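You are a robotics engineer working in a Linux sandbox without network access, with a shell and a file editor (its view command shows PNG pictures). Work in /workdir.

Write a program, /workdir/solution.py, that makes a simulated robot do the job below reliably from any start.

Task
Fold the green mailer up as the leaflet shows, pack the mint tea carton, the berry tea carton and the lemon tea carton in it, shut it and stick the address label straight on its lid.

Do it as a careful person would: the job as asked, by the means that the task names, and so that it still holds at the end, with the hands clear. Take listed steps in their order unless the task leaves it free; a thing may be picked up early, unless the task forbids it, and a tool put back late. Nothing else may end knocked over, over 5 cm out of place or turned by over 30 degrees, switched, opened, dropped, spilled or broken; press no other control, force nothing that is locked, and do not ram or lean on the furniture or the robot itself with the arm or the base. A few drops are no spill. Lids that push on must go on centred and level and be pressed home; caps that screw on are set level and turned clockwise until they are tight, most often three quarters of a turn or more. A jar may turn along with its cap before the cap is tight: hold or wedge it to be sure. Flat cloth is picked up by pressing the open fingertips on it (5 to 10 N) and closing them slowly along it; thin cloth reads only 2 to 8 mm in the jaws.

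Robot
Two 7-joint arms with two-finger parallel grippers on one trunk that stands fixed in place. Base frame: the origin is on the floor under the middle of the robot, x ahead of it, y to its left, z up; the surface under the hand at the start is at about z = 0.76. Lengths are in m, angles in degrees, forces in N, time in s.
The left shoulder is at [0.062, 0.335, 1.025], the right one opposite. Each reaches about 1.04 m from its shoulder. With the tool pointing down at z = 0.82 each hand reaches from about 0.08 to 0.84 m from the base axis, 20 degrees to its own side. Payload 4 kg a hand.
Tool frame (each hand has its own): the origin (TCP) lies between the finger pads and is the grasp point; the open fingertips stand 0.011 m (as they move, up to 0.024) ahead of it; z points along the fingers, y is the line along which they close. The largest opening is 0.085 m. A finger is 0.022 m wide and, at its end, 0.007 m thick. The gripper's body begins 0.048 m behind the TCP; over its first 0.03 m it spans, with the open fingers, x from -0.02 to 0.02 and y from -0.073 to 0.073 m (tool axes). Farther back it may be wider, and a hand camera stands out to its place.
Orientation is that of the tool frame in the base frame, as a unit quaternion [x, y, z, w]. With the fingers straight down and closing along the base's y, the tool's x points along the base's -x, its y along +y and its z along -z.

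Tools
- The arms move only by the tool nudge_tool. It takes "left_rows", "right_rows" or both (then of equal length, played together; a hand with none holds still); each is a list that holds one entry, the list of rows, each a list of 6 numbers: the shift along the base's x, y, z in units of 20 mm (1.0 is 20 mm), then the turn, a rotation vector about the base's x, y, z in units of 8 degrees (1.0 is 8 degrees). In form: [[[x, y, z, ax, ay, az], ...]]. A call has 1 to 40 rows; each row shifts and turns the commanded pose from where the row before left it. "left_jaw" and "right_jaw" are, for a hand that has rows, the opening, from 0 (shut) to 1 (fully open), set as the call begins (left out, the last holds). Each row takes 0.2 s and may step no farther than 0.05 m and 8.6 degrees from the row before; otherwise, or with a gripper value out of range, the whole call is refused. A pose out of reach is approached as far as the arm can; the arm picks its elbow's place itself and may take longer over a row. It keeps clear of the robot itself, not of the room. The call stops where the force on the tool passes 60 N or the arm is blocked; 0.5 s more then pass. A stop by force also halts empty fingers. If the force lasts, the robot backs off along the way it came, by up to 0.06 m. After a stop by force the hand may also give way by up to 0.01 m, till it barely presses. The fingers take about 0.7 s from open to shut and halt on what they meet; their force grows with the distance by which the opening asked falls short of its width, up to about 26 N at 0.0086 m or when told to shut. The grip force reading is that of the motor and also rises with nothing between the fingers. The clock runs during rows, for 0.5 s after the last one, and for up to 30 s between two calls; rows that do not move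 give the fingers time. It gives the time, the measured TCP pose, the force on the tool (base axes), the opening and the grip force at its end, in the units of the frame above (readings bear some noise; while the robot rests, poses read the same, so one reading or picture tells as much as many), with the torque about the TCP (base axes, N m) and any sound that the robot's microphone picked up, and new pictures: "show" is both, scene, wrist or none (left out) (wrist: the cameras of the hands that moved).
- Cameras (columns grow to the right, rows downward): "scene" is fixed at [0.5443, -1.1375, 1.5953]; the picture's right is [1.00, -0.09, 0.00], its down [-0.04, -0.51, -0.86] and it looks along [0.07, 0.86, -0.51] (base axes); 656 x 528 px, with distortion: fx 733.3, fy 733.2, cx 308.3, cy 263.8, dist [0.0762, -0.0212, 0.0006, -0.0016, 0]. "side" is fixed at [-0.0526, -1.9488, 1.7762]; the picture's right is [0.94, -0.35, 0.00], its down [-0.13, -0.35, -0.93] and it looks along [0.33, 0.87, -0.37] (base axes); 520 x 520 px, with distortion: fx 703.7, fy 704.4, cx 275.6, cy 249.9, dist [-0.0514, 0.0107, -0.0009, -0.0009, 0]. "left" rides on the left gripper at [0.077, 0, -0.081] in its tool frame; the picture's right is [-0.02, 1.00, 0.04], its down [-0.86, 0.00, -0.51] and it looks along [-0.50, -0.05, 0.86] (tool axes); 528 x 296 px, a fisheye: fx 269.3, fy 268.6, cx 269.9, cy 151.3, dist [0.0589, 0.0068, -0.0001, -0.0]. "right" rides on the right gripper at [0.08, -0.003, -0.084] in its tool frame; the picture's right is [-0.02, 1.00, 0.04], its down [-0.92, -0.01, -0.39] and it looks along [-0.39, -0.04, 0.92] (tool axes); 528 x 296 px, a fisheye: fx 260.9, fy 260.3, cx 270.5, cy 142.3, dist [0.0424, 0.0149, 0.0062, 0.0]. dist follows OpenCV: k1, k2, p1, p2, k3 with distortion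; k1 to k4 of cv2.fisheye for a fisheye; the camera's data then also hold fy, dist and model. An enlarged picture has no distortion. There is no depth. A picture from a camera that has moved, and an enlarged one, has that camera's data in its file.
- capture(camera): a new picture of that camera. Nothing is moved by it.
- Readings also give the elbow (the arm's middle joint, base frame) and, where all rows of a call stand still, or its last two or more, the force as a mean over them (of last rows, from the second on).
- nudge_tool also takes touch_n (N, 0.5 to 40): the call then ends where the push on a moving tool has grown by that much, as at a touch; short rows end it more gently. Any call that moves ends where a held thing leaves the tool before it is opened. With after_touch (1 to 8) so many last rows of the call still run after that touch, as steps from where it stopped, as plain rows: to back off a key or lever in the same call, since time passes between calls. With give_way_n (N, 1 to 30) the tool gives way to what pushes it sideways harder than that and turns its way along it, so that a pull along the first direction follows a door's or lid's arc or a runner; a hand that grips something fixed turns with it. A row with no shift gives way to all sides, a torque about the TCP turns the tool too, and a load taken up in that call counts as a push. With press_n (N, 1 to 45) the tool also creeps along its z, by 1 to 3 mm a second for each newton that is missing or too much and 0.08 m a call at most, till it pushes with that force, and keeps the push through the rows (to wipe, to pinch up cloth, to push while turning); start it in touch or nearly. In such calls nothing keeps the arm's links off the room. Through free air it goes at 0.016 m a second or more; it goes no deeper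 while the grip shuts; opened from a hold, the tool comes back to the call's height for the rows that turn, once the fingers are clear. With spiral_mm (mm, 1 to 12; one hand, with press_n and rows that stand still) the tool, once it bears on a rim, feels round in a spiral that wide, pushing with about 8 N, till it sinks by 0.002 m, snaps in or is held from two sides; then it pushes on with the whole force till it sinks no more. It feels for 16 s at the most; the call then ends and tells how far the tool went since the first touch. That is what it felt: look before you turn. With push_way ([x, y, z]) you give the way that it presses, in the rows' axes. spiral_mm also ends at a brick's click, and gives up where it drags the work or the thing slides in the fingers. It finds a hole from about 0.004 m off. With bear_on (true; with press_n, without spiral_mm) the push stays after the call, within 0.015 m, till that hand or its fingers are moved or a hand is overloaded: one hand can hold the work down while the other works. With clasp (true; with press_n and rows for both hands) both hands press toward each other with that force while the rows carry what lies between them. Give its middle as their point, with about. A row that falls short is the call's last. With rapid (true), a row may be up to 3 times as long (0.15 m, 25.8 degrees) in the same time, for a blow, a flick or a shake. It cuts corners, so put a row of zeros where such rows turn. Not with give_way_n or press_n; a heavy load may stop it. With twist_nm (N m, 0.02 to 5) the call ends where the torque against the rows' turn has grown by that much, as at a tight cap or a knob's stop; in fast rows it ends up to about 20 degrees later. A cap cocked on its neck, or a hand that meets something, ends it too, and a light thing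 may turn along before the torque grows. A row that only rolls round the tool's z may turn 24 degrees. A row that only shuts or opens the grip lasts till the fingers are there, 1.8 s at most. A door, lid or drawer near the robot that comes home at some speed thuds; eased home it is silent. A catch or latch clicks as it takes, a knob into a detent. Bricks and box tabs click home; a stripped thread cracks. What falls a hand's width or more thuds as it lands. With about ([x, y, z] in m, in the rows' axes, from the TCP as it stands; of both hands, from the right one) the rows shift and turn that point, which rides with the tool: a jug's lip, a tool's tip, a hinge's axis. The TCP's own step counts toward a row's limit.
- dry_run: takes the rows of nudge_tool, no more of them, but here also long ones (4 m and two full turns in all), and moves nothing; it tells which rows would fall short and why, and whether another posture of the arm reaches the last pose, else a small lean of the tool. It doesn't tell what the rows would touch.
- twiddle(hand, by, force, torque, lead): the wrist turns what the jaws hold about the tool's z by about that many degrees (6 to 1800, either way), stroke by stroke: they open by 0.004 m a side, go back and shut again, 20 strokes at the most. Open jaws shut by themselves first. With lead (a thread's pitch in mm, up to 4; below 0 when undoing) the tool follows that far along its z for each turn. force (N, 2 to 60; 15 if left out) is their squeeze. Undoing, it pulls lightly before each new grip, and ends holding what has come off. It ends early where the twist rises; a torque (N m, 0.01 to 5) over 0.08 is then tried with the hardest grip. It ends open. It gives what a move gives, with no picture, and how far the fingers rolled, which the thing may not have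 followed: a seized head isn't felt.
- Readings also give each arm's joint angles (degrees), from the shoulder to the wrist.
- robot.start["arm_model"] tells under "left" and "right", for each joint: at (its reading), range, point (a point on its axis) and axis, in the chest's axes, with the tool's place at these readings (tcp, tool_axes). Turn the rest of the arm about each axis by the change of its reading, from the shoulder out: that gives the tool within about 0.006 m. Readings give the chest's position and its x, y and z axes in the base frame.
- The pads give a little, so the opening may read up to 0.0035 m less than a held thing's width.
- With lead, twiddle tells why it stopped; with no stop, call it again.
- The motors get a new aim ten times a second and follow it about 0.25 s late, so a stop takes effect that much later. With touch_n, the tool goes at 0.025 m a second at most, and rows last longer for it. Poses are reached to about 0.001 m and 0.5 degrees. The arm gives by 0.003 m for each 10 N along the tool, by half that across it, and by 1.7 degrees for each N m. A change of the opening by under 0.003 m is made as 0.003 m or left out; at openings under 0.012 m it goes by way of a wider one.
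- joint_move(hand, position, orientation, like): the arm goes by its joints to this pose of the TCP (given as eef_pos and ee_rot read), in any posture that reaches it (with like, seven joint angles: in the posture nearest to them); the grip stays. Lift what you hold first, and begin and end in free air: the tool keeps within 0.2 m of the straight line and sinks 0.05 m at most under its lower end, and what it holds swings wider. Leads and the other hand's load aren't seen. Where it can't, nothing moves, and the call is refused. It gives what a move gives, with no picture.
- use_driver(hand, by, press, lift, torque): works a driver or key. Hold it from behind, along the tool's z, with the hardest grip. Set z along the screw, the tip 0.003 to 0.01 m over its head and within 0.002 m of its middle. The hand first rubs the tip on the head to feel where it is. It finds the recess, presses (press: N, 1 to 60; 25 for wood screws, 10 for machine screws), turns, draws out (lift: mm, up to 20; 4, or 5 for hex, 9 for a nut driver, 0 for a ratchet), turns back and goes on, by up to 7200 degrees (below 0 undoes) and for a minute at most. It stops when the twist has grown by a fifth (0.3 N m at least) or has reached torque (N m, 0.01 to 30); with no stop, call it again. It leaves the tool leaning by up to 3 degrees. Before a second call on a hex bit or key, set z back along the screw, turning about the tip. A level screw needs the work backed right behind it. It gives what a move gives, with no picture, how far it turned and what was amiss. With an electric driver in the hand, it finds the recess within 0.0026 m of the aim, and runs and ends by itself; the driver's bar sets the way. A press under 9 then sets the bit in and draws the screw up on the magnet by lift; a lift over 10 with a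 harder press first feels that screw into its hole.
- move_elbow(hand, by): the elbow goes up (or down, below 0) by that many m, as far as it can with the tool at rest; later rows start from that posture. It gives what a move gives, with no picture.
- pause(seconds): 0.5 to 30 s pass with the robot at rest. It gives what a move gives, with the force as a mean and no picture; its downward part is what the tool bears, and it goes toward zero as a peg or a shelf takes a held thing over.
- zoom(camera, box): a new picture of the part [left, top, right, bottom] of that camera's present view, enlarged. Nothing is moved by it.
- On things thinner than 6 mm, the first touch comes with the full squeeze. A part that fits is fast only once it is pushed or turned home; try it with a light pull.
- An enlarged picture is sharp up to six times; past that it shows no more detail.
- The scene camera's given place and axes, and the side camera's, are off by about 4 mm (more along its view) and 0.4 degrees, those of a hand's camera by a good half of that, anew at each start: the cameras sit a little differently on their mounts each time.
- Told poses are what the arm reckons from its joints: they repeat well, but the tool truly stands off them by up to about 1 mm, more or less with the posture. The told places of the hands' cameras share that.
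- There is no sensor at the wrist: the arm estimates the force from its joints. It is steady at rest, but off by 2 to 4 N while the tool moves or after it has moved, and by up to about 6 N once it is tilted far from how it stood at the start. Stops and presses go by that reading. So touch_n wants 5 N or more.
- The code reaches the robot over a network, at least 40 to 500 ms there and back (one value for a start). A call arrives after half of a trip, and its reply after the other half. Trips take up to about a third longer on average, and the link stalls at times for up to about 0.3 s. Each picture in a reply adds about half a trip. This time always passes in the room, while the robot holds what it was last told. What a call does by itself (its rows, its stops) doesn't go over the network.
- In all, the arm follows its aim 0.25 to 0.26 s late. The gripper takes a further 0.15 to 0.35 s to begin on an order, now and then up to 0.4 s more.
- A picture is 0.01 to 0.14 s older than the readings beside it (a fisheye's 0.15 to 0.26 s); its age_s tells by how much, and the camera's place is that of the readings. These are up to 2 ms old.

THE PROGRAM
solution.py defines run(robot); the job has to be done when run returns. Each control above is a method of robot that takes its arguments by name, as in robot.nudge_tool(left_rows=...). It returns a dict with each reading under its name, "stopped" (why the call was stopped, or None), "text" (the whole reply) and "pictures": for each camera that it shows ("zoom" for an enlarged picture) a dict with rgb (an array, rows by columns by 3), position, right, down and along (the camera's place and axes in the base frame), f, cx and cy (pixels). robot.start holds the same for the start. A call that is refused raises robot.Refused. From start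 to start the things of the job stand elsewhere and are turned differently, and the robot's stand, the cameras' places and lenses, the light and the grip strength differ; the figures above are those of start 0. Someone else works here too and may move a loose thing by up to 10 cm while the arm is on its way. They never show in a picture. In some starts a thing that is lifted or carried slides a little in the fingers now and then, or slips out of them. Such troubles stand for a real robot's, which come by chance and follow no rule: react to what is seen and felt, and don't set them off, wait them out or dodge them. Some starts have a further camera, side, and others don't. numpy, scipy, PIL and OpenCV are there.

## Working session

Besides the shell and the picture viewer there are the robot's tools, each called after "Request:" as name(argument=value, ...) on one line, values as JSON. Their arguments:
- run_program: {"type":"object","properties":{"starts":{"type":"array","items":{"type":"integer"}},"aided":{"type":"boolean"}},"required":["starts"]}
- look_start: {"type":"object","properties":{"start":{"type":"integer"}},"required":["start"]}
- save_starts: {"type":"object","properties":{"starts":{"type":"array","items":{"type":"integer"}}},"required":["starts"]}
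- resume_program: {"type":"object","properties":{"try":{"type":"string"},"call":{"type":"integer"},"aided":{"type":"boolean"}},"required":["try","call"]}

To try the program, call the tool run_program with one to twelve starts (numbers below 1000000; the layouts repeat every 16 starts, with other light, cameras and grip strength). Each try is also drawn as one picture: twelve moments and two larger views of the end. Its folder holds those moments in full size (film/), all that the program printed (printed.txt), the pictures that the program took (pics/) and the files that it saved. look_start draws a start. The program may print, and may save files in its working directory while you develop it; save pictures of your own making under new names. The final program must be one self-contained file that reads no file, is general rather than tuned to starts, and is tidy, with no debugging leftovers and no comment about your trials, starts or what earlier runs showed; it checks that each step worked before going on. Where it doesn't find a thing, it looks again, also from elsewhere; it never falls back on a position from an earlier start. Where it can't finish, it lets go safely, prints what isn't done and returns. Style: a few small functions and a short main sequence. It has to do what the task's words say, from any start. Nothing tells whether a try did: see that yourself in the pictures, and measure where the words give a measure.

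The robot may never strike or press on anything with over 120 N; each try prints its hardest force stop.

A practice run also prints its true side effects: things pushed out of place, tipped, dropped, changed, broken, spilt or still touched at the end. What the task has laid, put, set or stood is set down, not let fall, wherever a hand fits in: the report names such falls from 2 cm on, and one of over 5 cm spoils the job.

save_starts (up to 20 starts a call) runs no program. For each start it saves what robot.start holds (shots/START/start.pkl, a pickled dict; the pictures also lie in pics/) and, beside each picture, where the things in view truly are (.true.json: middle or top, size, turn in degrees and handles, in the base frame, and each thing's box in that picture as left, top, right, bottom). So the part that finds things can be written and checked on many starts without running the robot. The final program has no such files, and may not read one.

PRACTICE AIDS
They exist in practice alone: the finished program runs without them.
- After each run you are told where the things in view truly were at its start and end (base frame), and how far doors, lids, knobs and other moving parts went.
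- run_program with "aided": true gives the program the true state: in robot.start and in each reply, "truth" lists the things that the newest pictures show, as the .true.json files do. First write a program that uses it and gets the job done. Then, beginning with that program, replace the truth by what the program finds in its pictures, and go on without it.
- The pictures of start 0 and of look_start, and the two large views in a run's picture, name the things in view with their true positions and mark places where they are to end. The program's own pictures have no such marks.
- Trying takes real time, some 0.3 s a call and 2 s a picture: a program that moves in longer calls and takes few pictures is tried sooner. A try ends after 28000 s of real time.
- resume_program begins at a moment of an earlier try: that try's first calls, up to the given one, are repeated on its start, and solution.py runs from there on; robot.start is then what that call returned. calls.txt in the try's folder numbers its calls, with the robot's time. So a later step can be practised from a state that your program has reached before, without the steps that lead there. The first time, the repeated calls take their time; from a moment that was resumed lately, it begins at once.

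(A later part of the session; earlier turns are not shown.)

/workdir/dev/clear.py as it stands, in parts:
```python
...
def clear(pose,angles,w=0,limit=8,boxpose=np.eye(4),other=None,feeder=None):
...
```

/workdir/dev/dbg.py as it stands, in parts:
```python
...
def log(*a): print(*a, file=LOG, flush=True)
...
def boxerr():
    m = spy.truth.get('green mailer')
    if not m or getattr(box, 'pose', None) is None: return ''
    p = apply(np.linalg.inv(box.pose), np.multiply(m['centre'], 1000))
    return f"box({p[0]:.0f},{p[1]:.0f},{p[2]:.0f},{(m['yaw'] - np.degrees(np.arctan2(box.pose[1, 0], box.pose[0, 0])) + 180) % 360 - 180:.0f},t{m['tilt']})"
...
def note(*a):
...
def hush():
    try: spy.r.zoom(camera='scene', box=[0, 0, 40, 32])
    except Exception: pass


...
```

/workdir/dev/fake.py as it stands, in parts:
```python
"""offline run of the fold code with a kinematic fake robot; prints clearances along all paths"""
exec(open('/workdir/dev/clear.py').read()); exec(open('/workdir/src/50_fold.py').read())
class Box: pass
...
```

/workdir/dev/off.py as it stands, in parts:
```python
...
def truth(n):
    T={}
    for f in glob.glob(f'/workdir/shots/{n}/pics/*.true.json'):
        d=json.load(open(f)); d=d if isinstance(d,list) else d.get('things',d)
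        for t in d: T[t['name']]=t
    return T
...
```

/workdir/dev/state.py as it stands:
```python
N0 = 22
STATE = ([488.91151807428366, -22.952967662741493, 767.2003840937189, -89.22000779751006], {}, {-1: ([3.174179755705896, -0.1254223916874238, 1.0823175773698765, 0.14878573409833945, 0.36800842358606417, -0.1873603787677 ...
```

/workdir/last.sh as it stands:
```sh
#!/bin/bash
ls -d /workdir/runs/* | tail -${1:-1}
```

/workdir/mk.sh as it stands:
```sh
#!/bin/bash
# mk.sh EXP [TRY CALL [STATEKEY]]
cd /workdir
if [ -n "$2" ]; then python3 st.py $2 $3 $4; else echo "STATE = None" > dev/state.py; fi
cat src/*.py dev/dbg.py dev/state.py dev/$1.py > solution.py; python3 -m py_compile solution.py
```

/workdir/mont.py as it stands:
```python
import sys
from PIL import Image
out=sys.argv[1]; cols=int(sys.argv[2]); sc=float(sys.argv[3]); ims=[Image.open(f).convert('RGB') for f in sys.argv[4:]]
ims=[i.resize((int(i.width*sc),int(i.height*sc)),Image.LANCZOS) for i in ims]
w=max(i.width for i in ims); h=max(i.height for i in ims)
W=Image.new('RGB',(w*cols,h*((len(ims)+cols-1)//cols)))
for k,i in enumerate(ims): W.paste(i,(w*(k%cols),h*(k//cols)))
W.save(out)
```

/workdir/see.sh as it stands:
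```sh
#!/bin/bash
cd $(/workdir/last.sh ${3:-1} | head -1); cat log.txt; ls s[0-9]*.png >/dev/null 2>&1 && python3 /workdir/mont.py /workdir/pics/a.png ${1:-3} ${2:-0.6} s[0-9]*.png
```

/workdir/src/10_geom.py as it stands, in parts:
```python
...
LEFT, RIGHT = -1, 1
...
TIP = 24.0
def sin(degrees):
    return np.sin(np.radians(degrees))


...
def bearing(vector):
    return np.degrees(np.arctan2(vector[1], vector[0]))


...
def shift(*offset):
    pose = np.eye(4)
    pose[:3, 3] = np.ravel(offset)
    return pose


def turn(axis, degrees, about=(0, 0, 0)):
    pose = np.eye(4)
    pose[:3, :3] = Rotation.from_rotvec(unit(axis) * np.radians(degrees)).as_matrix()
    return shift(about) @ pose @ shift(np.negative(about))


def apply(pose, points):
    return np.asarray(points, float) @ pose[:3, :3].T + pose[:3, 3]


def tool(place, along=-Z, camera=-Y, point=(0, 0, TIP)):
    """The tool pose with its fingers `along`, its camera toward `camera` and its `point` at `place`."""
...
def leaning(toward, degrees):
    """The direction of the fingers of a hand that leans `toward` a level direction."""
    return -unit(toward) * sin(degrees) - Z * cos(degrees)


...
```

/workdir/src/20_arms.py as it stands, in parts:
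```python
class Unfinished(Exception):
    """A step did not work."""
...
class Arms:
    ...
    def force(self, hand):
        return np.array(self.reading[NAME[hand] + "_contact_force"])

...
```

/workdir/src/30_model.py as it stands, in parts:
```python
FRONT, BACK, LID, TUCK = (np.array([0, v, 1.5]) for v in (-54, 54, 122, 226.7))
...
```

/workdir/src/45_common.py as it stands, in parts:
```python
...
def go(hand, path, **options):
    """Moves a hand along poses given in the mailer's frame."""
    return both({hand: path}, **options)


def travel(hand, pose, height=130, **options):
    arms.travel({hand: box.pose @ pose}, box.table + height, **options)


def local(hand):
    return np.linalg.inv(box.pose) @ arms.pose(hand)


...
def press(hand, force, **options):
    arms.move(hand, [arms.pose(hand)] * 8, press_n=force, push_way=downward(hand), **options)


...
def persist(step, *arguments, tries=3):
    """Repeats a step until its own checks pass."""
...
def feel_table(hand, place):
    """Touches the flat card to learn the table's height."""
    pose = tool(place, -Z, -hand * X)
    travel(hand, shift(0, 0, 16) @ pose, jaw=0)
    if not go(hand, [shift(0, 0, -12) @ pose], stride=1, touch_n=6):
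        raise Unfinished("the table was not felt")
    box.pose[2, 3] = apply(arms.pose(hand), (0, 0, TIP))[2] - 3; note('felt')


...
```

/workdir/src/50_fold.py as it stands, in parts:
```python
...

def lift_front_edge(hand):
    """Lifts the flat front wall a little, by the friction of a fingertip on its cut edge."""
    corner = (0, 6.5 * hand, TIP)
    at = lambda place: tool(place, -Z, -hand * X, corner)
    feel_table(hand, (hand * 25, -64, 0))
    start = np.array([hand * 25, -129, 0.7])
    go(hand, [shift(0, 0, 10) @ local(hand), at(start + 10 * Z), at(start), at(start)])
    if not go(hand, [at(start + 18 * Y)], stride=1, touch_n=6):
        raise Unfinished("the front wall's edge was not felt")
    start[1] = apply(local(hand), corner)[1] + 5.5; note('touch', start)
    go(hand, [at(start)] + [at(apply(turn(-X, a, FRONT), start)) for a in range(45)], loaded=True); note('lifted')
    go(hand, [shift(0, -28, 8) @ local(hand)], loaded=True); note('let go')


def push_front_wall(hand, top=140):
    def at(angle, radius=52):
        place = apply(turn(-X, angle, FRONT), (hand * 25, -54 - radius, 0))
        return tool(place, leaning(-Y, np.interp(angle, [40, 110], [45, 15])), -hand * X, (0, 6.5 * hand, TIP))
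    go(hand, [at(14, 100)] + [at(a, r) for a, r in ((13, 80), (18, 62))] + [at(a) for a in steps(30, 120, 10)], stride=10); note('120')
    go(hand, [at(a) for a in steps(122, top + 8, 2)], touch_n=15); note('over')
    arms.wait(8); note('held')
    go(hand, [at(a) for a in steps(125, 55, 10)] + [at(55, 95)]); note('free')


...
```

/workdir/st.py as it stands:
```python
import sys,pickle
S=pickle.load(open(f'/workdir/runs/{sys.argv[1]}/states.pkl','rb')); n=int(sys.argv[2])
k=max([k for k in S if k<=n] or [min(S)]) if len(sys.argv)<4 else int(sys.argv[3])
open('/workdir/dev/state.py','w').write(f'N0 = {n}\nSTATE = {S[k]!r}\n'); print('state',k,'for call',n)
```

```bash
cd /workdir && ./see.sh
```

```text
#24 64s felt r F(-1,2,1) e(0,0,0) w0.0 box(0,0,2,0,t0)  
table 767.2002400592947 767.0
#26 69s table [  25.3 -128.     0.2] r F(-0,1,2) e(0,0,0) w0.0 box(0,0,2,0,t0)  
#27 70s start [  24.9 -129.     0.6] r F(-0,1,1) e(-0,-0,-0) w0.0 box(0,0,2,0,t0)  
#28 73s touch [  24.6 -119.6    2.2] r F(1,0,4) e(0,0,0) w0.0 box(0,0,2,0,t0)  
#29 74s loaded [  24.3 -116.5    2.6] r F(-0,-4,10) e(-1,-2,2) w0.0 box(0,0,2,0,t0)  
#30 75s 1 [  24.2 -115.5    2.5] r F(-0,-3,8) e(-1,-1,1) w0.0 box(0,0,2,0,t0)  
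#31 76s 2 [  24.3 -115.2    2.5] r F(-2,-2,6) e(-1,-1,-0) w0.0 box(0,0,2,0,t0)  
#32 76s 3 [  24.3 -114.1    2.7] r F(-1,-1,3) e(-1,0,-1) w0.0 box(0,0,2,0,t0)  
#33 77s 4 [  25.5 -114.9    3.1] r F(-1,0,1) e(0,-1,-2) w0.0 box(0,0,2,0,t0)  
#34 78s 6 [  25.4 -113.8    4.3] r F(-1,1,1) e(0,0,-3) w0.0 box(0,0,2,0,t0)  
#35 78s 8 [  25.5 -113.7    7.3] r F(-1,1,-0) e(0,0,-2) w0.0 box(0,0,2,0,t0)  
#36 79s let go r F(0,2,1) e(0,-0,-2) w0.0 box(0,0,2,0,t0)  
#37 80s start [  25.1 -129.     0.8] r F(-1,1,2) e(0,0,-1) w0.0 box(0,0,2,0,t0)  
#38 84s touch [  24.8 -118.4    2.8] r F(2,2,3) e(0,0,0) w0.0 box(0,0,2,0,t0)  
#39 84s loaded [  24.3 -116.4    2.7] r F(0,-2,8) e(-1,-3,1) w0.0 box(0,0,2,0,t0)  
#40 85s 1 [  24.3 -116.1    2.8] r F(-0,-1,6) e(-1,-3,0) w0.0 box(0,0,2,0,t0)  
#41 86s 2 [  25.2 -114.5    2.8] r F(-0,0,2) e(0,-2,-1) w0.0 box(0,0,2,0,t0)  
#42 87s 3 [  25.8 -114.1    2.9] r F(0,1,0) e(1,-1,-2) w0.0 box(0,0,2,0,t0)  
#43 88s 4 [  25.9 -113.2    4.4] r F(0,1,0) e(1,-1,-1) w0.0 box(0,0,2,0,t0)  
#44 88s 6 [  25.8 -113.5    5.9] r F(-1,2,-0) e(1,-1,-2) w0.0 box(0,0,2,0,t0)  
#45 89s 8 [  24.8 -112.8    8. ] r F(-1,1,0) e(-0,-1,-2) w0.0 box(0,0,2,0,t0)  
#46 90s let go r F(-1,1,-0) e(0,-1,-1) w0.0 box(0,0,2,0,t0)  
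```

```bash
cd /workdir && cat > dev/x4.py <<'EOF'
def main():
    hand = RIGHT
    for name, along, cam, corner, u in (('back', -Z, -X, (0, 6.5, TIP), 25), ('back50', -Z, -X, (0, 6.5, TIP), 50), ('lean15', leaning(-Y, 15), -X, (0, 6.5, TIP), 50), ('side', -Z, Y, (11, 0, TIP), 50)):
        at = lambda place: tool(place, along, cam, corner)
        low = min(apply(at((0, 0, 0)), [(x, y, TIP) for x in (-11, 11) for y in (-6.5, 6.5)])[:, 2])
        start = np.array([u, -126, 0.7 - low]); log(name, low)
        go(hand, [shift(0, 0, 12) @ local(hand), at(start + 12 * Z), at(start + 2 * Z), at(start), at(start)])
        for v in (-122, -120.5, -119, -117.5, -116):
            start[1] = v
            go(hand, [at(start)], loaded=True, stride=1); note(v, apply(local(hand), corner), np.degrees(local(hand)[:2, 2]))
        go(hand, [at(apply(turn(-X, a, FRONT), start)) for a in range(7)], loaded=True); note('up', apply(local(hand), corner))
        go(hand, [shift(0, -20, 8) @ local(hand)], loaded=True)
    hush()
EOF
./mk.sh x4 040_start20 22 23
```

```text
state 23 for call 22
```

Request:
resume_program(try="040_start20", call=22, aided=true)

```text
start 20: the program ran to its end; ended at 98 s after 33 calls; force stops 0; side effects: parcel is still touched; picture: runs/042_start20/film.png
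truly, at the start (base frame, m): green mailer middle [0.508, -0.015, 0.769], turned -87.0 degrees; mint tea carton middle [0.686, 0.309, 0.784], turned -83.0 degrees; green mailer inside top [0.512, -0.014, 0.77], turned -87.0 degrees; berry tea carton middle [0.533, 0.317, 0.784], turned 121.0 degrees; lemon tea carton middle [0.619, 0.327, 0.784], turned 86.0 degrees; address label middle [0.482, -0.356, 0.843], turned -75.0 degrees; green mailer right front ear middle [0.427, -0.127, 0.769], turned to -0.0 degrees (shut 90.0, open 0.0); green mailer front wall middle [0.421, -0.019, 0.769], turned to 0.0 degrees (shut 90.0, open 0.0); green mailer right outer wall middle [0.514, -0.137, 0.769], turned to -0.0 degrees (shut 90.0, open 0.0); green mailer right wall top middle [0.516, -0.174, 0.769], turned to 0.0 degrees (shut 90.0, open 0.0); green mailer right inner wall middle [0.517, -0.211, 0.769], turned to 0.0 degrees (shut 90.0, open 0.0); green mailer right back ear middle [0.6, -0.119, 0.769], turned to 0.0 degrees (shut 90.0, open 0.0); green mailer back wall middle [0.596, -0.011, 0.769], turned to -0.0 degrees (shut 90.0, open 0.0); green mailer left inner wall middle [0.499, 0.182, 0.769], turned to 0.0 degrees (shut 90.0, open 0.0); green mailer left front ear middle [0.417, 0.09, 0.769], turned to -0.0 degrees (shut 90.0, open 0.0); tea carton board middle [0.606, 0.322, 0.771], turned 88.0 degrees
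truly, at the end (base frame, m): green mailer middle [0.489, -0.023, 0.769], turned -89.0 degrees; mint tea carton middle [0.686, 0.309, 0.784], turned -83.0 degrees; green mailer inside top [0.493, -0.023, 0.77], turned -89.0 degrees; berry tea carton middle [0.533, 0.317, 0.784], turned 121.0 degrees; lemon tea carton middle [0.619, 0.327, 0.784], turned 86.0 degrees; address label middle [0.482, -0.356, 0.843], turned -75.0 degrees; green mailer back wall middle [0.577, -0.022, 0.769], turned to 0.0 degrees (shut 90.0, open 0.0); green mailer front wall middle [0.401, -0.024, 0.769], turned to 0.7 degrees (shut 90.0, open 0.0); green mailer right front ear middle [0.404, -0.133, 0.769], turned to 0.0 degrees (shut 90.0, open 0.0); green mailer left back ear middle [0.574, 0.087, 0.769], turned to 0.0 degrees (shut 90.0, open 0.0); green mailer left outer wall middle [0.487, 0.099, 0.769], turned to 0.0 degrees (shut 90.0, open 0.0); green mailer right back ear middle [0.577, -0.131, 0.769], turned to 0.0 degrees (shut 90.0, open 0.0); green mailer right outer wall middle [0.491, -0.146, 0.769], turned to 0.0 degrees (shut 90.0, open 0.0); green mailer lid middle [0.664, -0.021, 0.769], turned to -0.0 degrees (shut 90.0, open 0.0); green mailer left wall top middle [0.487, 0.137, 0.769], turned to -0.0 degrees (shut 90.0, open 0.0); green mailer left front ear middle [0.401, 0.085, 0.769], turned to 0.0 degrees (shut 90.0, open 0.0)
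truly, parts that move: green mailer right front ear turns from 90 (shut) to 0 (open) degrees: -0 at the start, -0 to -0 on the way, 0 at the end; green mailer front wall turns from 90 (shut) to 0 (open) degrees: 0 at the start, 0 to 4.4 on the way, 0.7 at the end; green mailer right outer wall turns from 90 (shut) to 0 (open) degrees: -0 at the start, -0 to -0 on the way, 0 at the end; green mailer right wall top turns from 90 (shut) to 0 (open) degrees: 0 at the start, 0 to 0 on the way, -0 at the end; green mailer right inner wall turns from 90 (shut) to 0 (open) degrees: 0 at the start, 0 to 0 on the way, 0 at the end; green mailer right back ear turns from 90 (shut) to 0 (open) degrees: 0 at the start, 0 to 0 on the way, 0 at the end; green mailer back wall turns from 90 (shut) to 0 (open) degrees: -0 at the start, -0 to -0 on the way, 0 at the end; green mailer left inner wall turns from 90 (shut) to 0 (open) degrees: 0 at the start, 0 to 0 on the way, 0 at the end
```

```bash
cd /workdir && ./see.sh
```

```text
back 0.0
#24 60s -122 [  25.5 -121.6    1.4] [-0.2  0. ] r F(-1,1,0) e(1,0,1) w0.0 box(0,0,2,0,t0)  
#25 61s -120.5 [  24.9 -120.8    0.8] [-0.2  0. ] r F(0,-0,0) e(0,-0,0) w0.0 box(0,0,2,0,t0)  
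#26 62s -119 [  25.  -119.3    2.5] [-0.3  0. ] r F(-1,-1,3) e(0,-0,2) w0.0 box(0,0,2,0,t0)  
#27 62s -117.5 [  24.9 -117.9    2.5] [-0.3  0. ] r F(-1,-1,4) e(0,-0,2) w0.0 box(0,0,2,0,t0)  
#28 63s -116 [  25.  -116.9    2.8] [-0.3  0. ] r F(-1,-1,4) e(0,-1,2) w0.0 box(0,0,2,0,t0)  
#29 65s up [  25.1 -115.5    7.7] r F(-0,1,1) e(0,0,1) w0.0 box(0,0,2,0,t0)  
back50 0.0
#32 69s -122 [  48.9 -122.3    0.5] [-0.2  0. ] r F(-0,1,2) e(-1,-0,-0) w0.0 box(0,0,2,0,t0)  
#33 70s -120.5 [  49.7 -120.5    0.4] [-0.2  0. ] r F(-0,0,2) e(-0,-0,-0) w0.0 box(0,0,2,0,t0)  
#34 71s -119 [  49.7 -120.7    0.2] [-0.1 -0.2] r F(-0,-2,2) e(-0,-2,-1) w0.0 box(0,0,2,0,t0)  
#35 72s -117.5 [  49.7 -120.5    0.2] [-0.1 -0.2] r F(-1,-3,2) e(-0,-3,-1) w0.0 box(0,0,2,0,t0)  
#36 73s -116 [  49.7 -120.3    0.2] [-0.1 -0.4] r F(-2,-5,2) e(-0,-4,-1) w0.0 box(0,0,2,0,t0)  
#37 75s up [  49.8 -120.     5.5] r F(-1,-4,-1) e(-0,-4,-2) w0.0 box(0,0,2,0,t0) F=4 
lean15 -3.3646475863327687
#40 79s -122 [  48.8 -122.6    3.8] [-0.3 14.7] r F(-1,1,-0) e(-1,-1,-0) w0.0 box(0,0,2,0,t0)  
#41 80s -120.5 [  49.3 -120.8    4.3] [-0.5 14.7] r F(-1,1,0) e(-0,-0,0) w0.0 box(0,0,2,0,t0)  
#42 81s -119 [  49.  -119.7    3.6] [-0.3 14.7] r F(-1,1,0) e(-1,-1,-0) w0.0 box(0,0,2,0,t0)  
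#43 82s -117.5 [  49.5 -117.7    4.3] [-0.5 14.7] r F(-1,2,0) e(-0,-0,0) w0.0 box(0,0,2,0,t0)  
#44 83s -116 [  49.2 -117.1    4.1] [-0.3 14.7] r F(-1,1,0) e(-1,-1,0) w0.0 box(0,0,2,0,t0)  
#45 85s up [  49.  -116.5   10.5] r F(-1,2,1) e(-1,-1,-0) w0.0 box(0,0,2,0,t0)  
side 0.0
#48 91s -122 [  49.8 -123.     0.4] [-0.5  0.2] r F(-1,-0,0) e(0,-1,-0) w0.0 box(0,0,2,0,t0)  
#49 92s -120.5 [  49.4 -121.4    0.8] [-0.5  0.2] r F(-1,-0,1) e(-0,-1,0) w0.0 box(0,0,2,0,t0)  
#50 93s -119 [  49.7 -121.4    0.5] [-0.5  0. ] r F(-2,-3,1) e(-0,-2,-0) w0.0 box(0,0,2,0,t0)  
#51 94s -117.5 [  49.7 -121.4    0.4] [-0.5 -0.2] r F(-1,-5,2) e(-0,-4,-0) w0.0 box(0,0,2,0,t0)  
#52 95s -116 [  49.7 -121.4    0.3] [-0.5 -0.3] r F(-2,-6,2) e(-0,-5,-0) w0.0 box(0,0,2,0,t0)  
#53 97s up [  50.  -121.     5.2] r F(-2,-5,-1) e(0,-5,-2) w0.0 box(0,0,2,0,t0) F=4 
```

```bash
cd /workdir && python3 - <<'EOF'
p='/workdir/src/50_fold.py'; s=open(p).read()
a=s.index('def lift_front_edge'); b=s.index('def push_front_wall')
s=s[:a]+'''def lift_front_edge(hand):
    """Lifts the flat front wall half way, by the friction of the fingers' narrow side on its cut edge."""
    corner = (-11, 0, TIP)
    at = lambda angle, radius: tool(apply(turn(-X, angle, FRONT), (hand * 30, -54 - radius, 0)), -Z, -Y, corner)
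    radius = lambda: np.linalg.norm((apply(local(hand), corner) - FRONT)[1:])
    feel_table(hand, (hand * 30, -40, 0))
    go(hand, [shift(0, 0, 25) @ local(hand), shift(0, 0, 28) @ at(0, 76), shift(0, 0, 4) @ at(0, 76)])
    go(hand, [at(0, 76), at(0, 61)], stride=1.5); note('touch', radius())
    edge = radius()
    go(hand, [at(angle, edge - 6) for angle in range(45)], loaded=True); note('lifted', radius())
    lifted = radius() > 64.5
    go(hand, [shift(0, -28, 8) @ local(hand)], loaded=True); note('let go')
    if not lifted:
        raise Unfinished("the front wall did not come up")


'''+s[b:]
s=s.replace("    lift_front_edge(hand)\n","    persist(lift_front_edge, hand)\n")
open(p,'w').write(s)
EOF
cat dev/clear.py | head -50
```

```text
import glob
for f in ['10_geom','20_arms','30_model']: exec(open(f'/workdir/src/{f}.py').read())
np.set_printoptions(precision=0,suppress=True)
def prism(poly,x0,x1,d=2.5):
    poly=np.array(poly,float); P=[]
    for a,b in zip(poly,np.roll(poly,-1,0)):
        for t in np.linspace(0,1,int(np.linalg.norm(b-a)/d)+2):
            for x in steps(x0,x1,d*2): P.append([x,*(a+(b-a)*t)])
    lo,hi=poly.min(0),poly.max(0)
    for y in steps(lo[0],hi[0],d*1.5):
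        for z in steps(lo[1],hi[1],d*1.5):
            if cv2.pointPolygonTest(poly.astype(np.float32),(y,z),False)>0: P+=[[x0,y,z],[x1,y,z]]
    return np.array(P)
def bx(x0,x1,y,z0,z1): return prism([(-y,z0),(y,z0),(y,z1),(-y,z1)],x0,x1,3)
def cyl(r,z0,z1): return np.array([[r*cos(a),r*sin(a),z] for a in range(0,360,6) for z in steps(z0,z1,4)])
_c={}
def gripper(w):
    if w in _c: return _c[w]
    h=w/2; dz=np.interp(w,[0,30,51,70,85],[0,-0.5,-3,-8,-13]); k=np.interp(w,[0,50,85],[62,69,73])
    f={'pad':prism([(h,-13+dz),(h+6.5,-13+dz),(h+6.5,24+dz),(h,24+dz)],-11,11),
       'finger':prism([(h+6.5,-15+dz),(h+13,-15+dz),(h+13,17+dz),(h+6.5,17+dz)],-7,7),
       'knuckle':prism([(h+4,-13+dz),(h+13,-13+dz),(h+28,-21+dz),(h+33,-24+dz),(k,-65+dz),(k-7,-80+dz),(37,-103),(10,-103),(10,-55)],-14,14),
       'link':prism([(h+2,-20+dz),(h+16,-20+dz),(24,-80),(6,-80)],-19.5,19.5)}
    g={n:np.vstack([p,p*[1,-1,1]]) for n,p in f.items()}
    g.update(palm=bx(-20,20,30,-103,-48),body=np.vstack([cyl(37.5,-150,-103),cyl(46,-330,-150)]),camera=bx(64,98,17,-116,-82),smallbox=bx(-60,-37,20,-130,-92),vision=bx(30,77,48,-170,-135))
    _c[w]=g; return g
def polydist(P,poly):
    a=np.array(poly,float); b=np.roll(a,-1,0); d=b-a
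    t=np.clip(((P[:,None]-a)*d).sum(-1)/((d*d).sum(-1)+1e-9),0,1); D=np.linalg.norm(P[:,None]-a-t[...,None]*d,axis=-1).min(1)
    cr=((a[:,1]>P[:,None,1])!=(b[:,1]>P[:,None,1]))&(P[:,None,0]<a[:,0]+d[:,0]*(P[:,None,1]-a[:,1])/(d[:,1]+1e-12))
    return np.where(cr.sum(1)%2,-D,D)
def nm(n): return n if isinstance(n,str) else 'LxR'[n[1]+1]+' '+n[0]
def clear(pose,angles,w=0,limit=8,boxpose=np.eye(4),other=None,feeder=None):
    out={}
    def rec(k,d,part):
        if d<min(limit,out.get(k,(99,))[0]): out[k]=(d,part)
    for part,pts in gripper(w).items():
        W=apply(pose,pts); rec('table',W[:,2].min(),part)
        if feeder: rec('feeder',np.maximum(feeder-W[:,0],W[:,2]-76).min(),part)
        for n,T in panel_poses(angles).items():
            Q=apply(np.linalg.inv(boxpose@T),W); h=np.abs(Q[:,2]-1.5)-1.5; m=h<limit
            if not m.any(): continue
            d=polydist(Q[m,:2],PANELS[n][3]); hh=h[m]
            rec(nm(n),np.where(hh<0.3,d,np.hypot(np.maximum(d,0),hh)).min(),part)
        if other:
            from scipy.spatial import cKDTree
            key=other[0].tobytes()
            if key not in _c: _c[key]=cKDTree(apply(other[0],np.vstack(list(gripper(other[1]).values()))[::3]))
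            rec("OTHER",_c[key].query(W[::3],distance_upper_bound=40)[0].min()-15,part)
    return ', '.join(f'{k}:{d:.0f}({p})' for k,(d,p) in out.items())
```

```bash
cd /workdir && python3 - <<'EOF'
p='/workdir/src/50_fold.py'; s=open(p).read()
s=s.replace("    feel_table(hand, (hand * 30, -40, 0))\n","")
s=s.replace("    persist(lift_front_edge, hand)\n","    feel_table(hand, (hand * 30, -70, 0))\n    persist(lift_front_edge, hand)\n")
s=s.replace("    go(hand, [at(14, 100)] + [at(a, r) for a, r in ((13, 80), (18, 62))]","    travel(hand, at(14, 100), height=55)\n    go(hand, [at(a, r) for a, r in ((13, 80), (18, 62))]")
open(p,'w').write(s)
p='/workdir/src/45_common.py'; s=open(p).read()
s=s.replace("pose = tool(place, -Z, -hand * X)\n    travel(hand, shift(0, 0, 16)","pose = tool(place)\n    travel(hand, shift(0, 0, 16)")
open(p,'w').write(s)
EOF
python3 - <<'EOF'
exec(open('/workdir/dev/clear.py').read())
hold=tool((0,35,3), leaning((-1,0,0),28), Y, (0,-6.5,TIP))
for v,z in ((-70,3),(-70,60),(-70,130),(-141,0),(-110,43)):
    print(v,z,clear(tool((30,v,z)),{},0,20,other=(hold,0)))
EOF
./mk.sh x1
```

```text
-70 3 table:3(pad), base:5(pad), front:-27(pad), OTHER:16(smallbox)
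-70 60 OTHER:19(knuckle)
-70 130 
-141 0 table:0(pad), front:8(pad)
-110 43 
```

Request:
run_program(starts=[20], aided=true)

```text
start 20: the program ran to its end; ended at 119 s after 44 calls; force stops 0; side effects: parcel is still touched; picture: runs/043_start20/film.png
truly, at the start (base frame, m): green mailer middle [0.508, -0.015, 0.769], turned -87.0 degrees; mint tea carton middle [0.686, 0.309, 0.784], turned -83.0 degrees; green mailer inside top [0.512, -0.014, 0.77], turned -87.0 degrees; berry tea carton middle [0.533, 0.317, 0.784], turned 121.0 degrees; lemon tea carton middle [0.619, 0.327, 0.784], turned 86.0 degrees; address label middle [0.482, -0.356, 0.843], turned -75.0 degrees; green mailer right front ear middle [0.427, -0.127, 0.769], turned to -0.0 degrees (shut 90.0, open 0.0); green mailer front wall middle [0.421, -0.019, 0.769], turned to 0.0 degrees (shut 90.0, open 0.0); green mailer right outer wall middle [0.514, -0.137, 0.769], turned to -0.0 degrees (shut 90.0, open 0.0); green mailer right wall top middle [0.516, -0.174, 0.769], turned to 0.0 degrees (shut 90.0, open 0.0); green mailer right inner wall middle [0.517, -0.211, 0.769], turned to 0.0 degrees (shut 90.0, open 0.0); green mailer right back ear middle [0.6, -0.119, 0.769], turned to 0.0 degrees (shut 90.0, open 0.0); green mailer back wall middle [0.596, -0.011, 0.769], turned to -0.0 degrees (shut 90.0, open 0.0); green mailer left inner wall middle [0.499, 0.182, 0.769], turned to 0.0 degrees (shut 90.0, open 0.0); green mailer left front ear middle [0.417, 0.09, 0.769], turned to -0.0 degrees (shut 90.0, open 0.0); tea carton board middle [0.606, 0.322, 0.771], turned 88.0 degrees
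truly, at the end (base frame, m): green mailer middle [0.491, -0.023, 0.769], turned -89.0 degrees; mint tea carton middle [0.686, 0.309, 0.784], turned -83.0 degrees; green mailer inside top [0.495, -0.023, 0.77], turned -89.0 degrees; berry tea carton middle [0.533, 0.317, 0.784], turned 121.0 degrees; lemon tea carton middle [0.619, 0.327, 0.784], turned 86.0 degrees; address label middle [0.482, -0.356, 0.843], turned -75.0 degrees; green mailer back wall middle [0.579, -0.021, 0.769], turned to 0.0 degrees (shut 90.0, open 0.0); green mailer front wall middle [0.404, -0.025, 0.769], turned to 0.0 degrees (shut 90.0, open 0.0); green mailer left back ear middle [0.576, 0.088, 0.769], turned to 0.0 degrees (shut 90.0, open 0.0); green mailer right front ear middle [0.407, -0.133, 0.769], turned to 0.0 degrees (shut 90.0, open 0.0); green mailer left outer wall middle [0.489, 0.1, 0.769], turned to 0.0 degrees (shut 90.0, open 0.0); green mailer right back ear middle [0.58, -0.13, 0.769], turned to 0.0 degrees (shut 90.0, open 0.0); green mailer right outer wall middle [0.494, -0.145, 0.769], turned to 0.0 degrees (shut 90.0, open 0.0); green mailer lid middle [0.666, -0.019, 0.769], turned to -0.0 degrees (shut 90.0, open 0.0); green mailer left wall top middle [0.488, 0.137, 0.769], turned to -0.0 degrees (shut 90.0, open 0.0); green mailer left front ear middle [0.402, 0.084, 0.769], turned to 0.0 degrees (shut 90.0, open 0.0)
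truly, parts that move: green mailer right front ear turns from 90 (shut) to 0 (open) degrees: -0 at the start, -0 to -0 on the way, 0 at the end; green mailer front wall turns from 90 (shut) to 0 (open) degrees: 0 at the start, 0 to 0.1 on the way, 0 at the end; green mailer right outer wall turns from 90 (shut) to 0 (open) degrees: -0 at the start, -0 to -0 on the way, 0 at the end; green mailer right wall top turns from 90 (shut) to 0 (open) degrees: 0 at the start, 0 to 0 on the way, -0 at the end; green mailer right inner wall turns from 90 (shut) to 0 (open) degrees: 0 at the start, 0 to 0 on the way, 0 at the end; green mailer right back ear turns from 90 (shut) to 0 (open) degrees: 0 at the start, 0 to 0 on the way, 0 at the end; green mailer back wall turns from 90 (shut) to 0 (open) degrees: -0 at the start, -0 to -0 on the way, 0 at the end; green mailer left inner wall turns from 90 (shut) to 0 (open) degrees: 0 at the start, 0 to 0 on the way, 0 at the end
```

```bash
cd /workdir && ./see.sh
```

```text
#8 [0] see mailer q=1.00 [508.6 -14.5 764.9 -87.4] err [-0.5  0.6 -2.1 -0.4] tilt 0 
   goal [485.  -22.5 764.9 -90. ]
#10 22s touch r F(-1,1,3) e(0,0,0) w85.3 box(1,-1,4,0,t0)  
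#11 24s slid r F(-3,4,8) e(0,0,0) w86.0 box(1,6,4,1,t0)  
#14 34s felt r F(-1,0,1) e(0,0,0) w0.0 box(1,6,2,1,t0)  
#19 [1] see mailer q=0.97 [490.9 -22.7 767.1 -89. ] err [-0.3 -0.1  0.1  0. ] tilt 0  | 
#25 70s felt r F(-1,1,1) e(0,0,0) w0.0 box(0,0,2,-0,t0)  
#27 75s touch 67.47499022518997 r F(1,-9,2) e(-0,-6,0) w0.0 box(0,0,2,-0,t0)  
#29 86s lifted 62.25119701358592 r F(0,0,1) e(0,-1,0) w0.0 box(0,0,2,-0,t0)  
#30 86s let go r F(-1,1,0) e(-0,-1,1) w0.0 box(0,0,2,-0,t0)  
   RETRY lift_front_edge the front wall did not come up
#32 91s touch 67.4387799427462 r F(-2,-10,3) e(0,-6,0) w0.0 box(0,0,2,-0,t0)  
#34 101s lifted 61.163013599962554 r F(-0,1,0) e(1,1,0) w0.0 box(0,0,2,-0,t0)  
#35 102s let go r F(-1,2,0) e(1,1,0) w0.0 box(0,0,2,-0,t0)  
   RETRY lift_front_edge the front wall did not come up
#37 106s touch 67.13730369855736 r F(-0,-11,4) e(-0,-6,-0) w0.0 box(0,0,2,-0,t0)  
#39 117s lifted 61.093837852866194 r F(0,1,-0) e(0,0,0) w0.0 box(0,0,2,-0,t0)  
#40 118s let go r F(-1,2,1) e(-0,1,0) w0.0 box(0,0,2,-0,t0)  
   RETRY lift_front_edge the front wall did not come up
<run_path>.Unfinished: the front wall did not come up ['run1153', 'main1180', 'fold_front_wall674', 'persist583', 'lift_front_edge656']
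      all: 
```

```bash
cd /workdir && cat > dev/x4.py <<'EOF'
def main():
    hand = RIGHT
    for name, cam, corner, u, over in (('side', -Y, (-11, 0, TIP), 30, 6), ('side', -Y, (-11, 0, TIP), 50, 4), ('back', -X, (0, 5.5, TIP), 50, 6)):
        at = lambda angle, radius: tool(apply(turn(-X, angle, FRONT), (u, -54 - radius, 0)), -Z, cam, corner)
        def polar():
            p = apply(local(hand), corner) - FRONT; F = spy.truth['green mailer front wall']['now']; r = np.linalg.norm(p[1:]); a = bearing((-p[1], p[2]))
            return f'r={r:.1f} a={a:.1f} F={F:.1f} off={r * sin(a - F):.1f}', arms.force(hand)
        log(name, u, over)
        go(hand, [shift(0, 0, 15) @ local(hand), shift(0, 0, 18) @ at(0, 76), shift(0, 0, 4) @ at(0, 76)])
        go(hand, [at(0, 76), at(0, 67.5 - over)], stride=1.5); log(*polar())
        for a in (1, 2, 3, 4, 6, 8, 10, 12, 14, 17, 20):
            go(hand, [at(a, 67.5 - over)], loaded=True, stride=1.2); log(a, *polar())
            if np.linalg.norm((apply(local(hand), corner) - FRONT)[1:]) < 64.5: break
        go(hand, [shift(0, -20, 8) @ local(hand)], loaded=True)
    hush()
EOF
./mk.sh x4 043_start20 25
```

```text
state 25 for call 25
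```

Request:
resume_program(try="043_start20", call=25, aided=true)

```text
start 20: the program ran to its end; ended at 112 s after 37 calls; force stops 0; side effects: parcel is still touched; picture: runs/044_start20/film.png
truly, at the start (base frame, m): green mailer middle [0.508, -0.015, 0.769], turned -87.0 degrees; mint tea carton middle [0.686, 0.309, 0.784], turned -83.0 degrees; green mailer inside top [0.512, -0.014, 0.77], turned -87.0 degrees; berry tea carton middle [0.533, 0.317, 0.784], turned 121.0 degrees; lemon tea carton middle [0.619, 0.327, 0.784], turned 86.0 degrees; address label middle [0.482, -0.356, 0.843], turned -75.0 degrees; green mailer right front ear middle [0.427, -0.127, 0.769], turned to -0.0 degrees (shut 90.0, open 0.0); green mailer front wall middle [0.421, -0.019, 0.769], turned to 0.0 degrees (shut 90.0, open 0.0); green mailer right outer wall middle [0.514, -0.137, 0.769], turned to -0.0 degrees (shut 90.0, open 0.0); green mailer right wall top middle [0.516, -0.174, 0.769], turned to 0.0 degrees (shut 90.0, open 0.0); green mailer right inner wall middle [0.517, -0.211, 0.769], turned to 0.0 degrees (shut 90.0, open 0.0); green mailer right back ear middle [0.6, -0.119, 0.769], turned to 0.0 degrees (shut 90.0, open 0.0); green mailer back wall middle [0.596, -0.011, 0.769], turned to -0.0 degrees (shut 90.0, open 0.0); green mailer left inner wall middle [0.499, 0.182, 0.769], turned to 0.0 degrees (shut 90.0, open 0.0); green mailer left front ear middle [0.417, 0.09, 0.769], turned to -0.0 degrees (shut 90.0, open 0.0); tea carton board middle [0.606, 0.322, 0.771], turned 88.0 degrees
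truly, at the end (base frame, m): green mailer middle [0.491, -0.023, 0.769], turned -89.0 degrees; mint tea carton middle [0.686, 0.309, 0.784], turned -83.0 degrees; green mailer inside top [0.495, -0.023, 0.77], turned -89.0 degrees; berry tea carton middle [0.533, 0.317, 0.784], turned 121.0 degrees; lemon tea carton middle [0.619, 0.327, 0.784], turned 86.0 degrees; address label middle [0.482, -0.356, 0.843], turned -75.0 degrees; green mailer back wall middle [0.579, -0.021, 0.769], turned to 0.0 degrees (shut 90.0, open 0.0); green mailer front wall middle [0.404, -0.025, 0.769], turned to 0.0 degrees (shut 90.0, open 0.0); green mailer right front ear middle [0.407, -0.134, 0.769], turned to 0.0 degrees (shut 90.0, open 0.0); green mailer left back ear middle [0.576, 0.088, 0.769], turned to 0.0 degrees (shut 90.0, open 0.0); green mailer left outer wall middle [0.489, 0.1, 0.769], turned to 0.0 degrees (shut 90.0, open 0.0); green mailer right back ear middle [0.58, -0.13, 0.769], turned to 0.0 degrees (shut 90.0, open 0.0); green mailer right outer wall middle [0.494, -0.145, 0.769], turned to 0.0 degrees (shut 90.0, open 0.0); green mailer lid middle [0.666, -0.019, 0.769], turned to -0.0 degrees (shut 90.0, open 0.0); green mailer left wall top middle [0.488, 0.137, 0.769], turned to -0.0 degrees (shut 90.0, open 0.0); green mailer left front ear middle [0.402, 0.084, 0.769], turned to 0.0 degrees (shut 90.0, open 0.0)
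truly, parts that move: green mailer right front ear turns from 90 (shut) to 0 (open) degrees: -0 at the start, -0 to -0 on the way, 0 at the end; green mailer front wall turns from 90 (shut) to 0 (open) degrees: 0 at the start, 0 to 15.9 on the way, 0 at the end; green mailer right outer wall turns from 90 (shut) to 0 (open) degrees: -0 at the start, -0 to -0 on the way, 0 at the end; green mailer right wall top turns from 90 (shut) to 0 (open) degrees: 0 at the start, 0 to 0 on the way, -0 at the end; green mailer right inner wall turns from 90 (shut) to 0 (open) degrees: 0 at the start, 0 to 0 on the way, 0 at the end; green mailer right back ear turns from 90 (shut) to 0 (open) degrees: 0 at the start, 0 to 0 on the way, 0 at the end; green mailer back wall turns from 90 (shut) to 0 (open) degrees: -0 at the start, -0 to -0 on the way, 0 at the end; green mailer left inner wall turns from 90 (shut) to 0 (open) degrees: 0 at the start, 0 to 0 on the way, 0 at the end
```

```bash
cd /workdir && ./see.sh
```

```text
side 30 6
r=67.5 a=-1.4 F=0.0 off=-1.6 [-8.4  0.8  3.2]
1 r=67.6 a=-1.4 F=0.0 off=-1.7 [-8.2  0.   1.4]
2 r=67.4 a=-0.8 F=0.6 off=-1.7 [-7.7  0.4  0.3]
3 r=67.3 a=-0.4 F=1.2 off=-1.9 [-8.3  0.4  0.5]
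4 r=67.3 a=1.0 F=2.6 off=-1.9 [-7.8  0.8  0. ]
6 r=67.4 a=2.6 F=4.0 off=-1.7 [-7.9  1.1 -0.5]
8 r=67.2 a=4.5 F=6.0 off=-1.8 [-8.4  0.4 -0.7]
10 r=67.0 a=6.2 F=7.7 off=-1.8 [-8.6  0.9 -1. ]
12 r=67.2 a=7.6 F=9.2 off=-1.8 [-7.7  1.2 -1.3]
14 r=66.9 a=9.5 F=11.0 off=-1.7 [-7.9  1.  -0.7]
17 r=61.4 a=15.9 F=-0.0 off=16.8 [1.  0.3 1.9]
side 50 4
r=67.2 a=-1.4 F=-0.0 off=-1.7 [-4.2  2.2  2.3]
1 r=67.1 a=-1.3 F=0.2 off=-1.7 [-3.8  2.3  0.5]
2 r=67.1 a=-0.1 F=1.1 off=-1.5 [-3.6  2.3 -0.1]
3 r=67.1 a=1.0 F=2.1 off=-1.3 [-3.8  1.9 -0.4]
4 r=67.1 a=1.5 F=2.9 off=-1.7 [-3.8  2.1 -0.2]
6 r=66.9 a=3.5 F=4.9 off=-1.7 [-4.5  2.   0.6]
8 r=63.1 a=6.9 F=0.6 off=7.0 [ 0.6 -0.2  0.4]
back 50 6
r=67.1 a=-1.7 F=0.0 off=-1.9 [-6.9  1.5  1.2]
1 r=67.0 a=-1.4 F=0.2 off=-1.9 [-6.6  1.7 -0.1]
2 r=67.0 a=-0.2 F=1.3 off=-1.8 [-6.4  1.8 -0.2]
3 r=66.7 a=0.7 F=2.2 off=-1.8 [-6.4  2.1 -0.5]
4 r=66.7 a=1.6 F=3.0 off=-1.6 [-6.8  1.8 -0.7]
6 r=66.6 a=3.5 F=4.9 off=-1.6 [-7.   1.9 -1.1]
8 r=66.5 a=5.0 F=6.3 off=-1.6 [-6.5 -0.3 -0.2]
10 r=66.5 a=6.8 F=8.1 off=-1.5 [-6.1  1.3 -0.7]
12 r=66.5 a=8.4 F=9.8 off=-1.6 [-6.2  0.5 -1.1]
14 r=66.4 a=10.7 F=12.0 off=-1.5 [-6.3  0.6 -1.4]
17 r=66.3 a=12.9 F=14.1 off=-1.4 [-6.2  1.3 -1.4]
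20 r=66.1 a=15.5 F=15.9 off=-0.5 [-6.5  1.9 -1.9]
```

```bash
cd /workdir && cat > dev/x4.py <<'EOF'
def main():
    hand = RIGHT
    press(LEFT, 45, bear_on=True)
    for name, along, cam, corner, u, over, jaw, top in (('inner', leaning(-Y, 6), -X, (0, -42.5, 11), 50, 4, 85, 12), ('side', -Z, -Y, (-11, 0, TIP), 30, 13, 0, 45)):
        at = lambda angle, radius: tool(apply(turn(-X, angle, FRONT), (u, -54 - radius, 0.5 * (jaw > 0))), along, cam, corner)
        def polar():
            p = apply(local(hand), corner) - FRONT; F = spy.truth['green mailer front wall']['now']; r = np.linalg.norm(p[1:]); a = bearing((-p[1], p[2]))
            return f'r={r:.1f} a={a:.1f} F={F:.1f} off={r * sin(a - F):.1f}', arms.force(hand), arms.force(-hand), boxerr()
        log(name, u, over)
        go(hand, [shift(0, -10, 25) @ local(hand), shift(0, 0, 28) @ at(0, 80), shift(0, 0, 4) @ at(0, 76)], jaw=jaw); log(*polar())
        go(hand, [at(0, 76), at(0, 67.5 - over)], stride=1.5); log(*polar())
        for a in (2, 4, 6, 8, 10, 12, 16, 20, 25, 30, 35, 40, 45):
            go(hand, [at(a, 67.5 - over)], loaded=True, stride=1.2); log(a, *polar())
            if np.linalg.norm((apply(local(hand), corner) - FRONT)[1:]) < 67.5 - over + 1.5 or a >= top: break
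        go(hand, [shift(0, -28, 0) @ local(hand)], loaded=True); log('free', *polar())
    hush()
EOF
./mk.sh x4 043_start20 25
```

```text
state 25 for call 25
```

Request:
resume_program(try="043_start20", call=25, aided=true)

```text
start 20: the program ran to its end; ended at 109 s after 27 calls; force stops 0; side effects: parcel is still touched; picture: runs/045_start20/film.png
truly, at the start (base frame, m): green mailer middle [0.508, -0.015, 0.769], turned -87.0 degrees; mint tea carton middle [0.686, 0.309, 0.784], turned -83.0 degrees; green mailer inside top [0.512, -0.014, 0.77], turned -87.0 degrees; berry tea carton middle [0.533, 0.317, 0.784], turned 121.0 degrees; lemon tea carton middle [0.619, 0.327, 0.784], turned 86.0 degrees; address label middle [0.482, -0.356, 0.843], turned -75.0 degrees; green mailer right front ear middle [0.427, -0.127, 0.769], turned to -0.0 degrees (shut 90.0, open 0.0); green mailer front wall middle [0.421, -0.019, 0.769], turned to 0.0 degrees (shut 90.0, open 0.0); green mailer right outer wall middle [0.514, -0.137, 0.769], turned to -0.0 degrees (shut 90.0, open 0.0); green mailer right wall top middle [0.516, -0.174, 0.769], turned to 0.0 degrees (shut 90.0, open 0.0); green mailer right inner wall middle [0.517, -0.211, 0.769], turned to 0.0 degrees (shut 90.0, open 0.0); green mailer right back ear middle [0.6, -0.119, 0.769], turned to 0.0 degrees (shut 90.0, open 0.0); green mailer back wall middle [0.596, -0.011, 0.769], turned to -0.0 degrees (shut 90.0, open 0.0); green mailer left inner wall middle [0.499, 0.182, 0.769], turned to 0.0 degrees (shut 90.0, open 0.0); green mailer left front ear middle [0.417, 0.09, 0.769], turned to -0.0 degrees (shut 90.0, open 0.0); tea carton board middle [0.606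, 0.322, 0.771], turned 88.0 degrees
truly, at the end (base frame, m): green mailer middle [0.493, -0.023, 0.769], turned -88.0 degrees; mint tea carton middle [0.686, 0.309, 0.784], turned -83.0 degrees; green mailer inside top [0.497, -0.023, 0.77], turned -88.0 degrees; berry tea carton middle [0.533, 0.317, 0.784], turned 121.0 degrees; lemon tea carton middle [0.619, 0.327, 0.784], turned 86.0 degrees; address label middle [0.482, -0.356, 0.843], turned -75.0 degrees; green mailer back wall middle [0.581, -0.02, 0.769], turned to 0.0 degrees (shut 90.0, open 0.0); green mailer front wall middle [0.406, -0.025, 0.776], turned to 12.9 degrees (shut 90.0, open 0.0); green mailer right front ear middle [0.411, -0.134, 0.776], turned to 0.0 degrees (shut 90.0, open 0.0); green mailer left back ear middle [0.576, 0.088, 0.769], turned to 0.1 degrees (shut 90.0, open 0.0); green mailer left outer wall middle [0.49, 0.1, 0.769], turned to 0.1 degrees (shut 90.0, open 0.0); green mailer right back ear middle [0.583, -0.129, 0.769], turned to 0.0 degrees (shut 90.0, open 0.0); green mailer right outer wall middle [0.497, -0.145, 0.769], turned to 0.1 degrees (shut 90.0, open 0.0); green mailer lid middle [0.668, -0.018, 0.769], turned to -0.0 degrees (shut 90.0, open 0.0); green mailer left front ear middle [0.404, 0.083, 0.776], turned to 0.0 degrees (shut 90.0, open 0.0); green mailer left wall top middle [0.488, 0.137, 0.769], turned to 0.0 degrees (shut 90.0, open 0.0)
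truly, parts that move: green mailer right front ear turns from 90 (shut) to 0 (open) degrees: -0 at the start, -0 to -0 on the way, 0 at the end; green mailer front wall turns from 90 (shut) to 0 (open) degrees: 0 at the start, 0 to 36.7 on the way, 12.9 at the end; green mailer right outer wall turns from 90 (shut) to 0 (open) degrees: -0 at the start, -0 to 0.1 on the way, 0.1 at the end; green mailer right wall top turns from 90 (shut) to 0 (open) degrees: 0 at the start, 0 to 0 on the way, -0 at the end; green mailer right inner wall turns from 90 (shut) to 0 (open) degrees: 0 at the start, 0 to 0 on the way, 0 at the end; green mailer right back ear turns from 90 (shut) to 0 (open) degrees: 0 at the start, 0 to 0 on the way, 0 at the end; green mailer back wall turns from 90 (shut) to 0 (open) degrees: -0 at the start, -0 to -0 on the way, 0 at the end; green mailer left inner wall turns from 90 (shut) to 0 (open) degrees: 0 at the start, 0 to 0 on the way, 0 at the end
```

```bash
cd /workdir && ./see.sh
```

```text
inner 50 4
r=76.0 a=1.8 F=-0.0 off=2.3 [0.4 0.6 0.9] [-2.2  1.1 48.7] box(0,0,2,-0,t0)
r=67.0 a=-1.1 F=0.0 off=-1.3 [-3.4  1.3  0.1] [-2.2  1.1 49. ] box(0,0,2,-0,t0)
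2 r=66.8 a=0.2 F=1.3 off=-1.3 [-3.   1.  -0.3] [-2.2  1.1 49.1] box(0,0,2,-0,t0)
4 r=66.7 a=1.7 F=2.9 off=-1.3 [-2.7  1.  -0.6] [-2.2  1.1 48.9] box(0,0,2,-0,t0)
6 r=66.7 a=3.4 F=4.5 off=-1.3 [-2.5  0.4 -1.1] [-2.2  1.1 48.9] box(0,0,2,-0,t0)
8 r=66.7 a=5.2 F=6.4 off=-1.4 [-3.3  0.8 -1.3] [-2.2  1.1 48.9] box(0,0,2,-0,t0)
10 r=66.3 a=7.0 F=8.1 off=-1.3 [-3.9  0.9 -1.1] [-2.2  1.1 49. ] box(0,0,2,-0,t0)
12 r=66.5 a=8.7 F=9.5 off=-1.0 [-4.6  1.4 -1.1] [-2.1  1.  48.9] box(0,0,2,-0,t0)
free r=94.4 a=5.6 F=-0.0 off=9.1 [ 0.8  0.  -0.2] [-2.1  1.  48.7] box(0,0,2,-0,t0)
side 30 13
r=76.5 a=2.1 F=-0.0 off=2.8 [1.4 1.2 0.5] [-2.1  0.9 48.6] box(0,0,2,-0,t0)
r=67.1 a=-1.0 F=-0.0 off=-1.2 [-19.1   1.4   5.3] [-1.7  0.8 48.2] box(0,0,2,-0,t0)
2 r=65.5 a=-1.2 F=0.1 off=-1.5 [-15.4   1.    0.7] [-0.8  0.5 47.6] box(0,1,2,1,t0)
4 r=65.5 a=0.1 F=1.3 off=-1.3 [-15.3  -0.2   0.2] [-0.7  0.4 47.4] box(0,2,2,1,t0)
6 r=65.5 a=0.9 F=2.2 off=-1.5 [-16.3  -0.1   0.2] [-0.6  0.3 47.5] box(0,2,2,1,t0)
8 r=65.3 a=3.1 F=3.9 off=-0.9 [-16.6  -0.4  -0.2] [-0.6  0.3 47.3] box(0,2,2,1,t0)
10 r=65.0 a=4.5 F=5.5 off=-1.1 [-16.   -0.7  -0.6] [-0.5  0.3 47.5] box(0,2,2,1,t0)
12 r=64.9 a=6.4 F=7.3 off=-1.0 [-14.8  -1.    0.2] [-0.5  0.4 47.3] box(0,2,2,1,t0)
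16 r=64.9 a=9.3 F=10.1 off=-0.9 [-15.7  -1.9   0.5] [-0.4  0.3 47.4] box(0,2,2,1,t0)
20 r=64.8 a=12.7 F=13.5 off=-0.9 [-16.2  -0.9   0.7] [-0.3  0.4 47.4] box(0,2,2,1,t0)
25 r=64.7 a=17.1 F=17.5 off=-0.5 [-16.8  -0.4   2.1] [-0.3  0.2 47.3] box(0,2,2,1,t0)
30 r=64.7 a=22.4 F=22.5 off=-0.1 [-16.3  -1.5   4. ] [-0.2  0.2 47.2] box(0,2,2,1,t0)
35 r=64.6 a=27.5 F=27.4 off=0.1 [-18.3  -2.    6.1] [ 0.   0.2 47.1] box(0,2,2,1,t0)
40 r=64.7 a=32.2 F=31.8 off=0.4 [-17.7  -3.2   7.6] [ 0.1  0.1 46.9] box(0,2,2,1,t0)
45 r=64.7 a=37.1 F=36.7 off=0.5 [-19.1  -3.   10.6] [ 0.2  0.2 47. ] box(0,2,2,1,t0)
free r=89.0 a=26.3 F=12.9 off=20.6 [1.3 0.8 1.1] [-0.3  0.5 47.7] box(0,2,2,1,t0)
```

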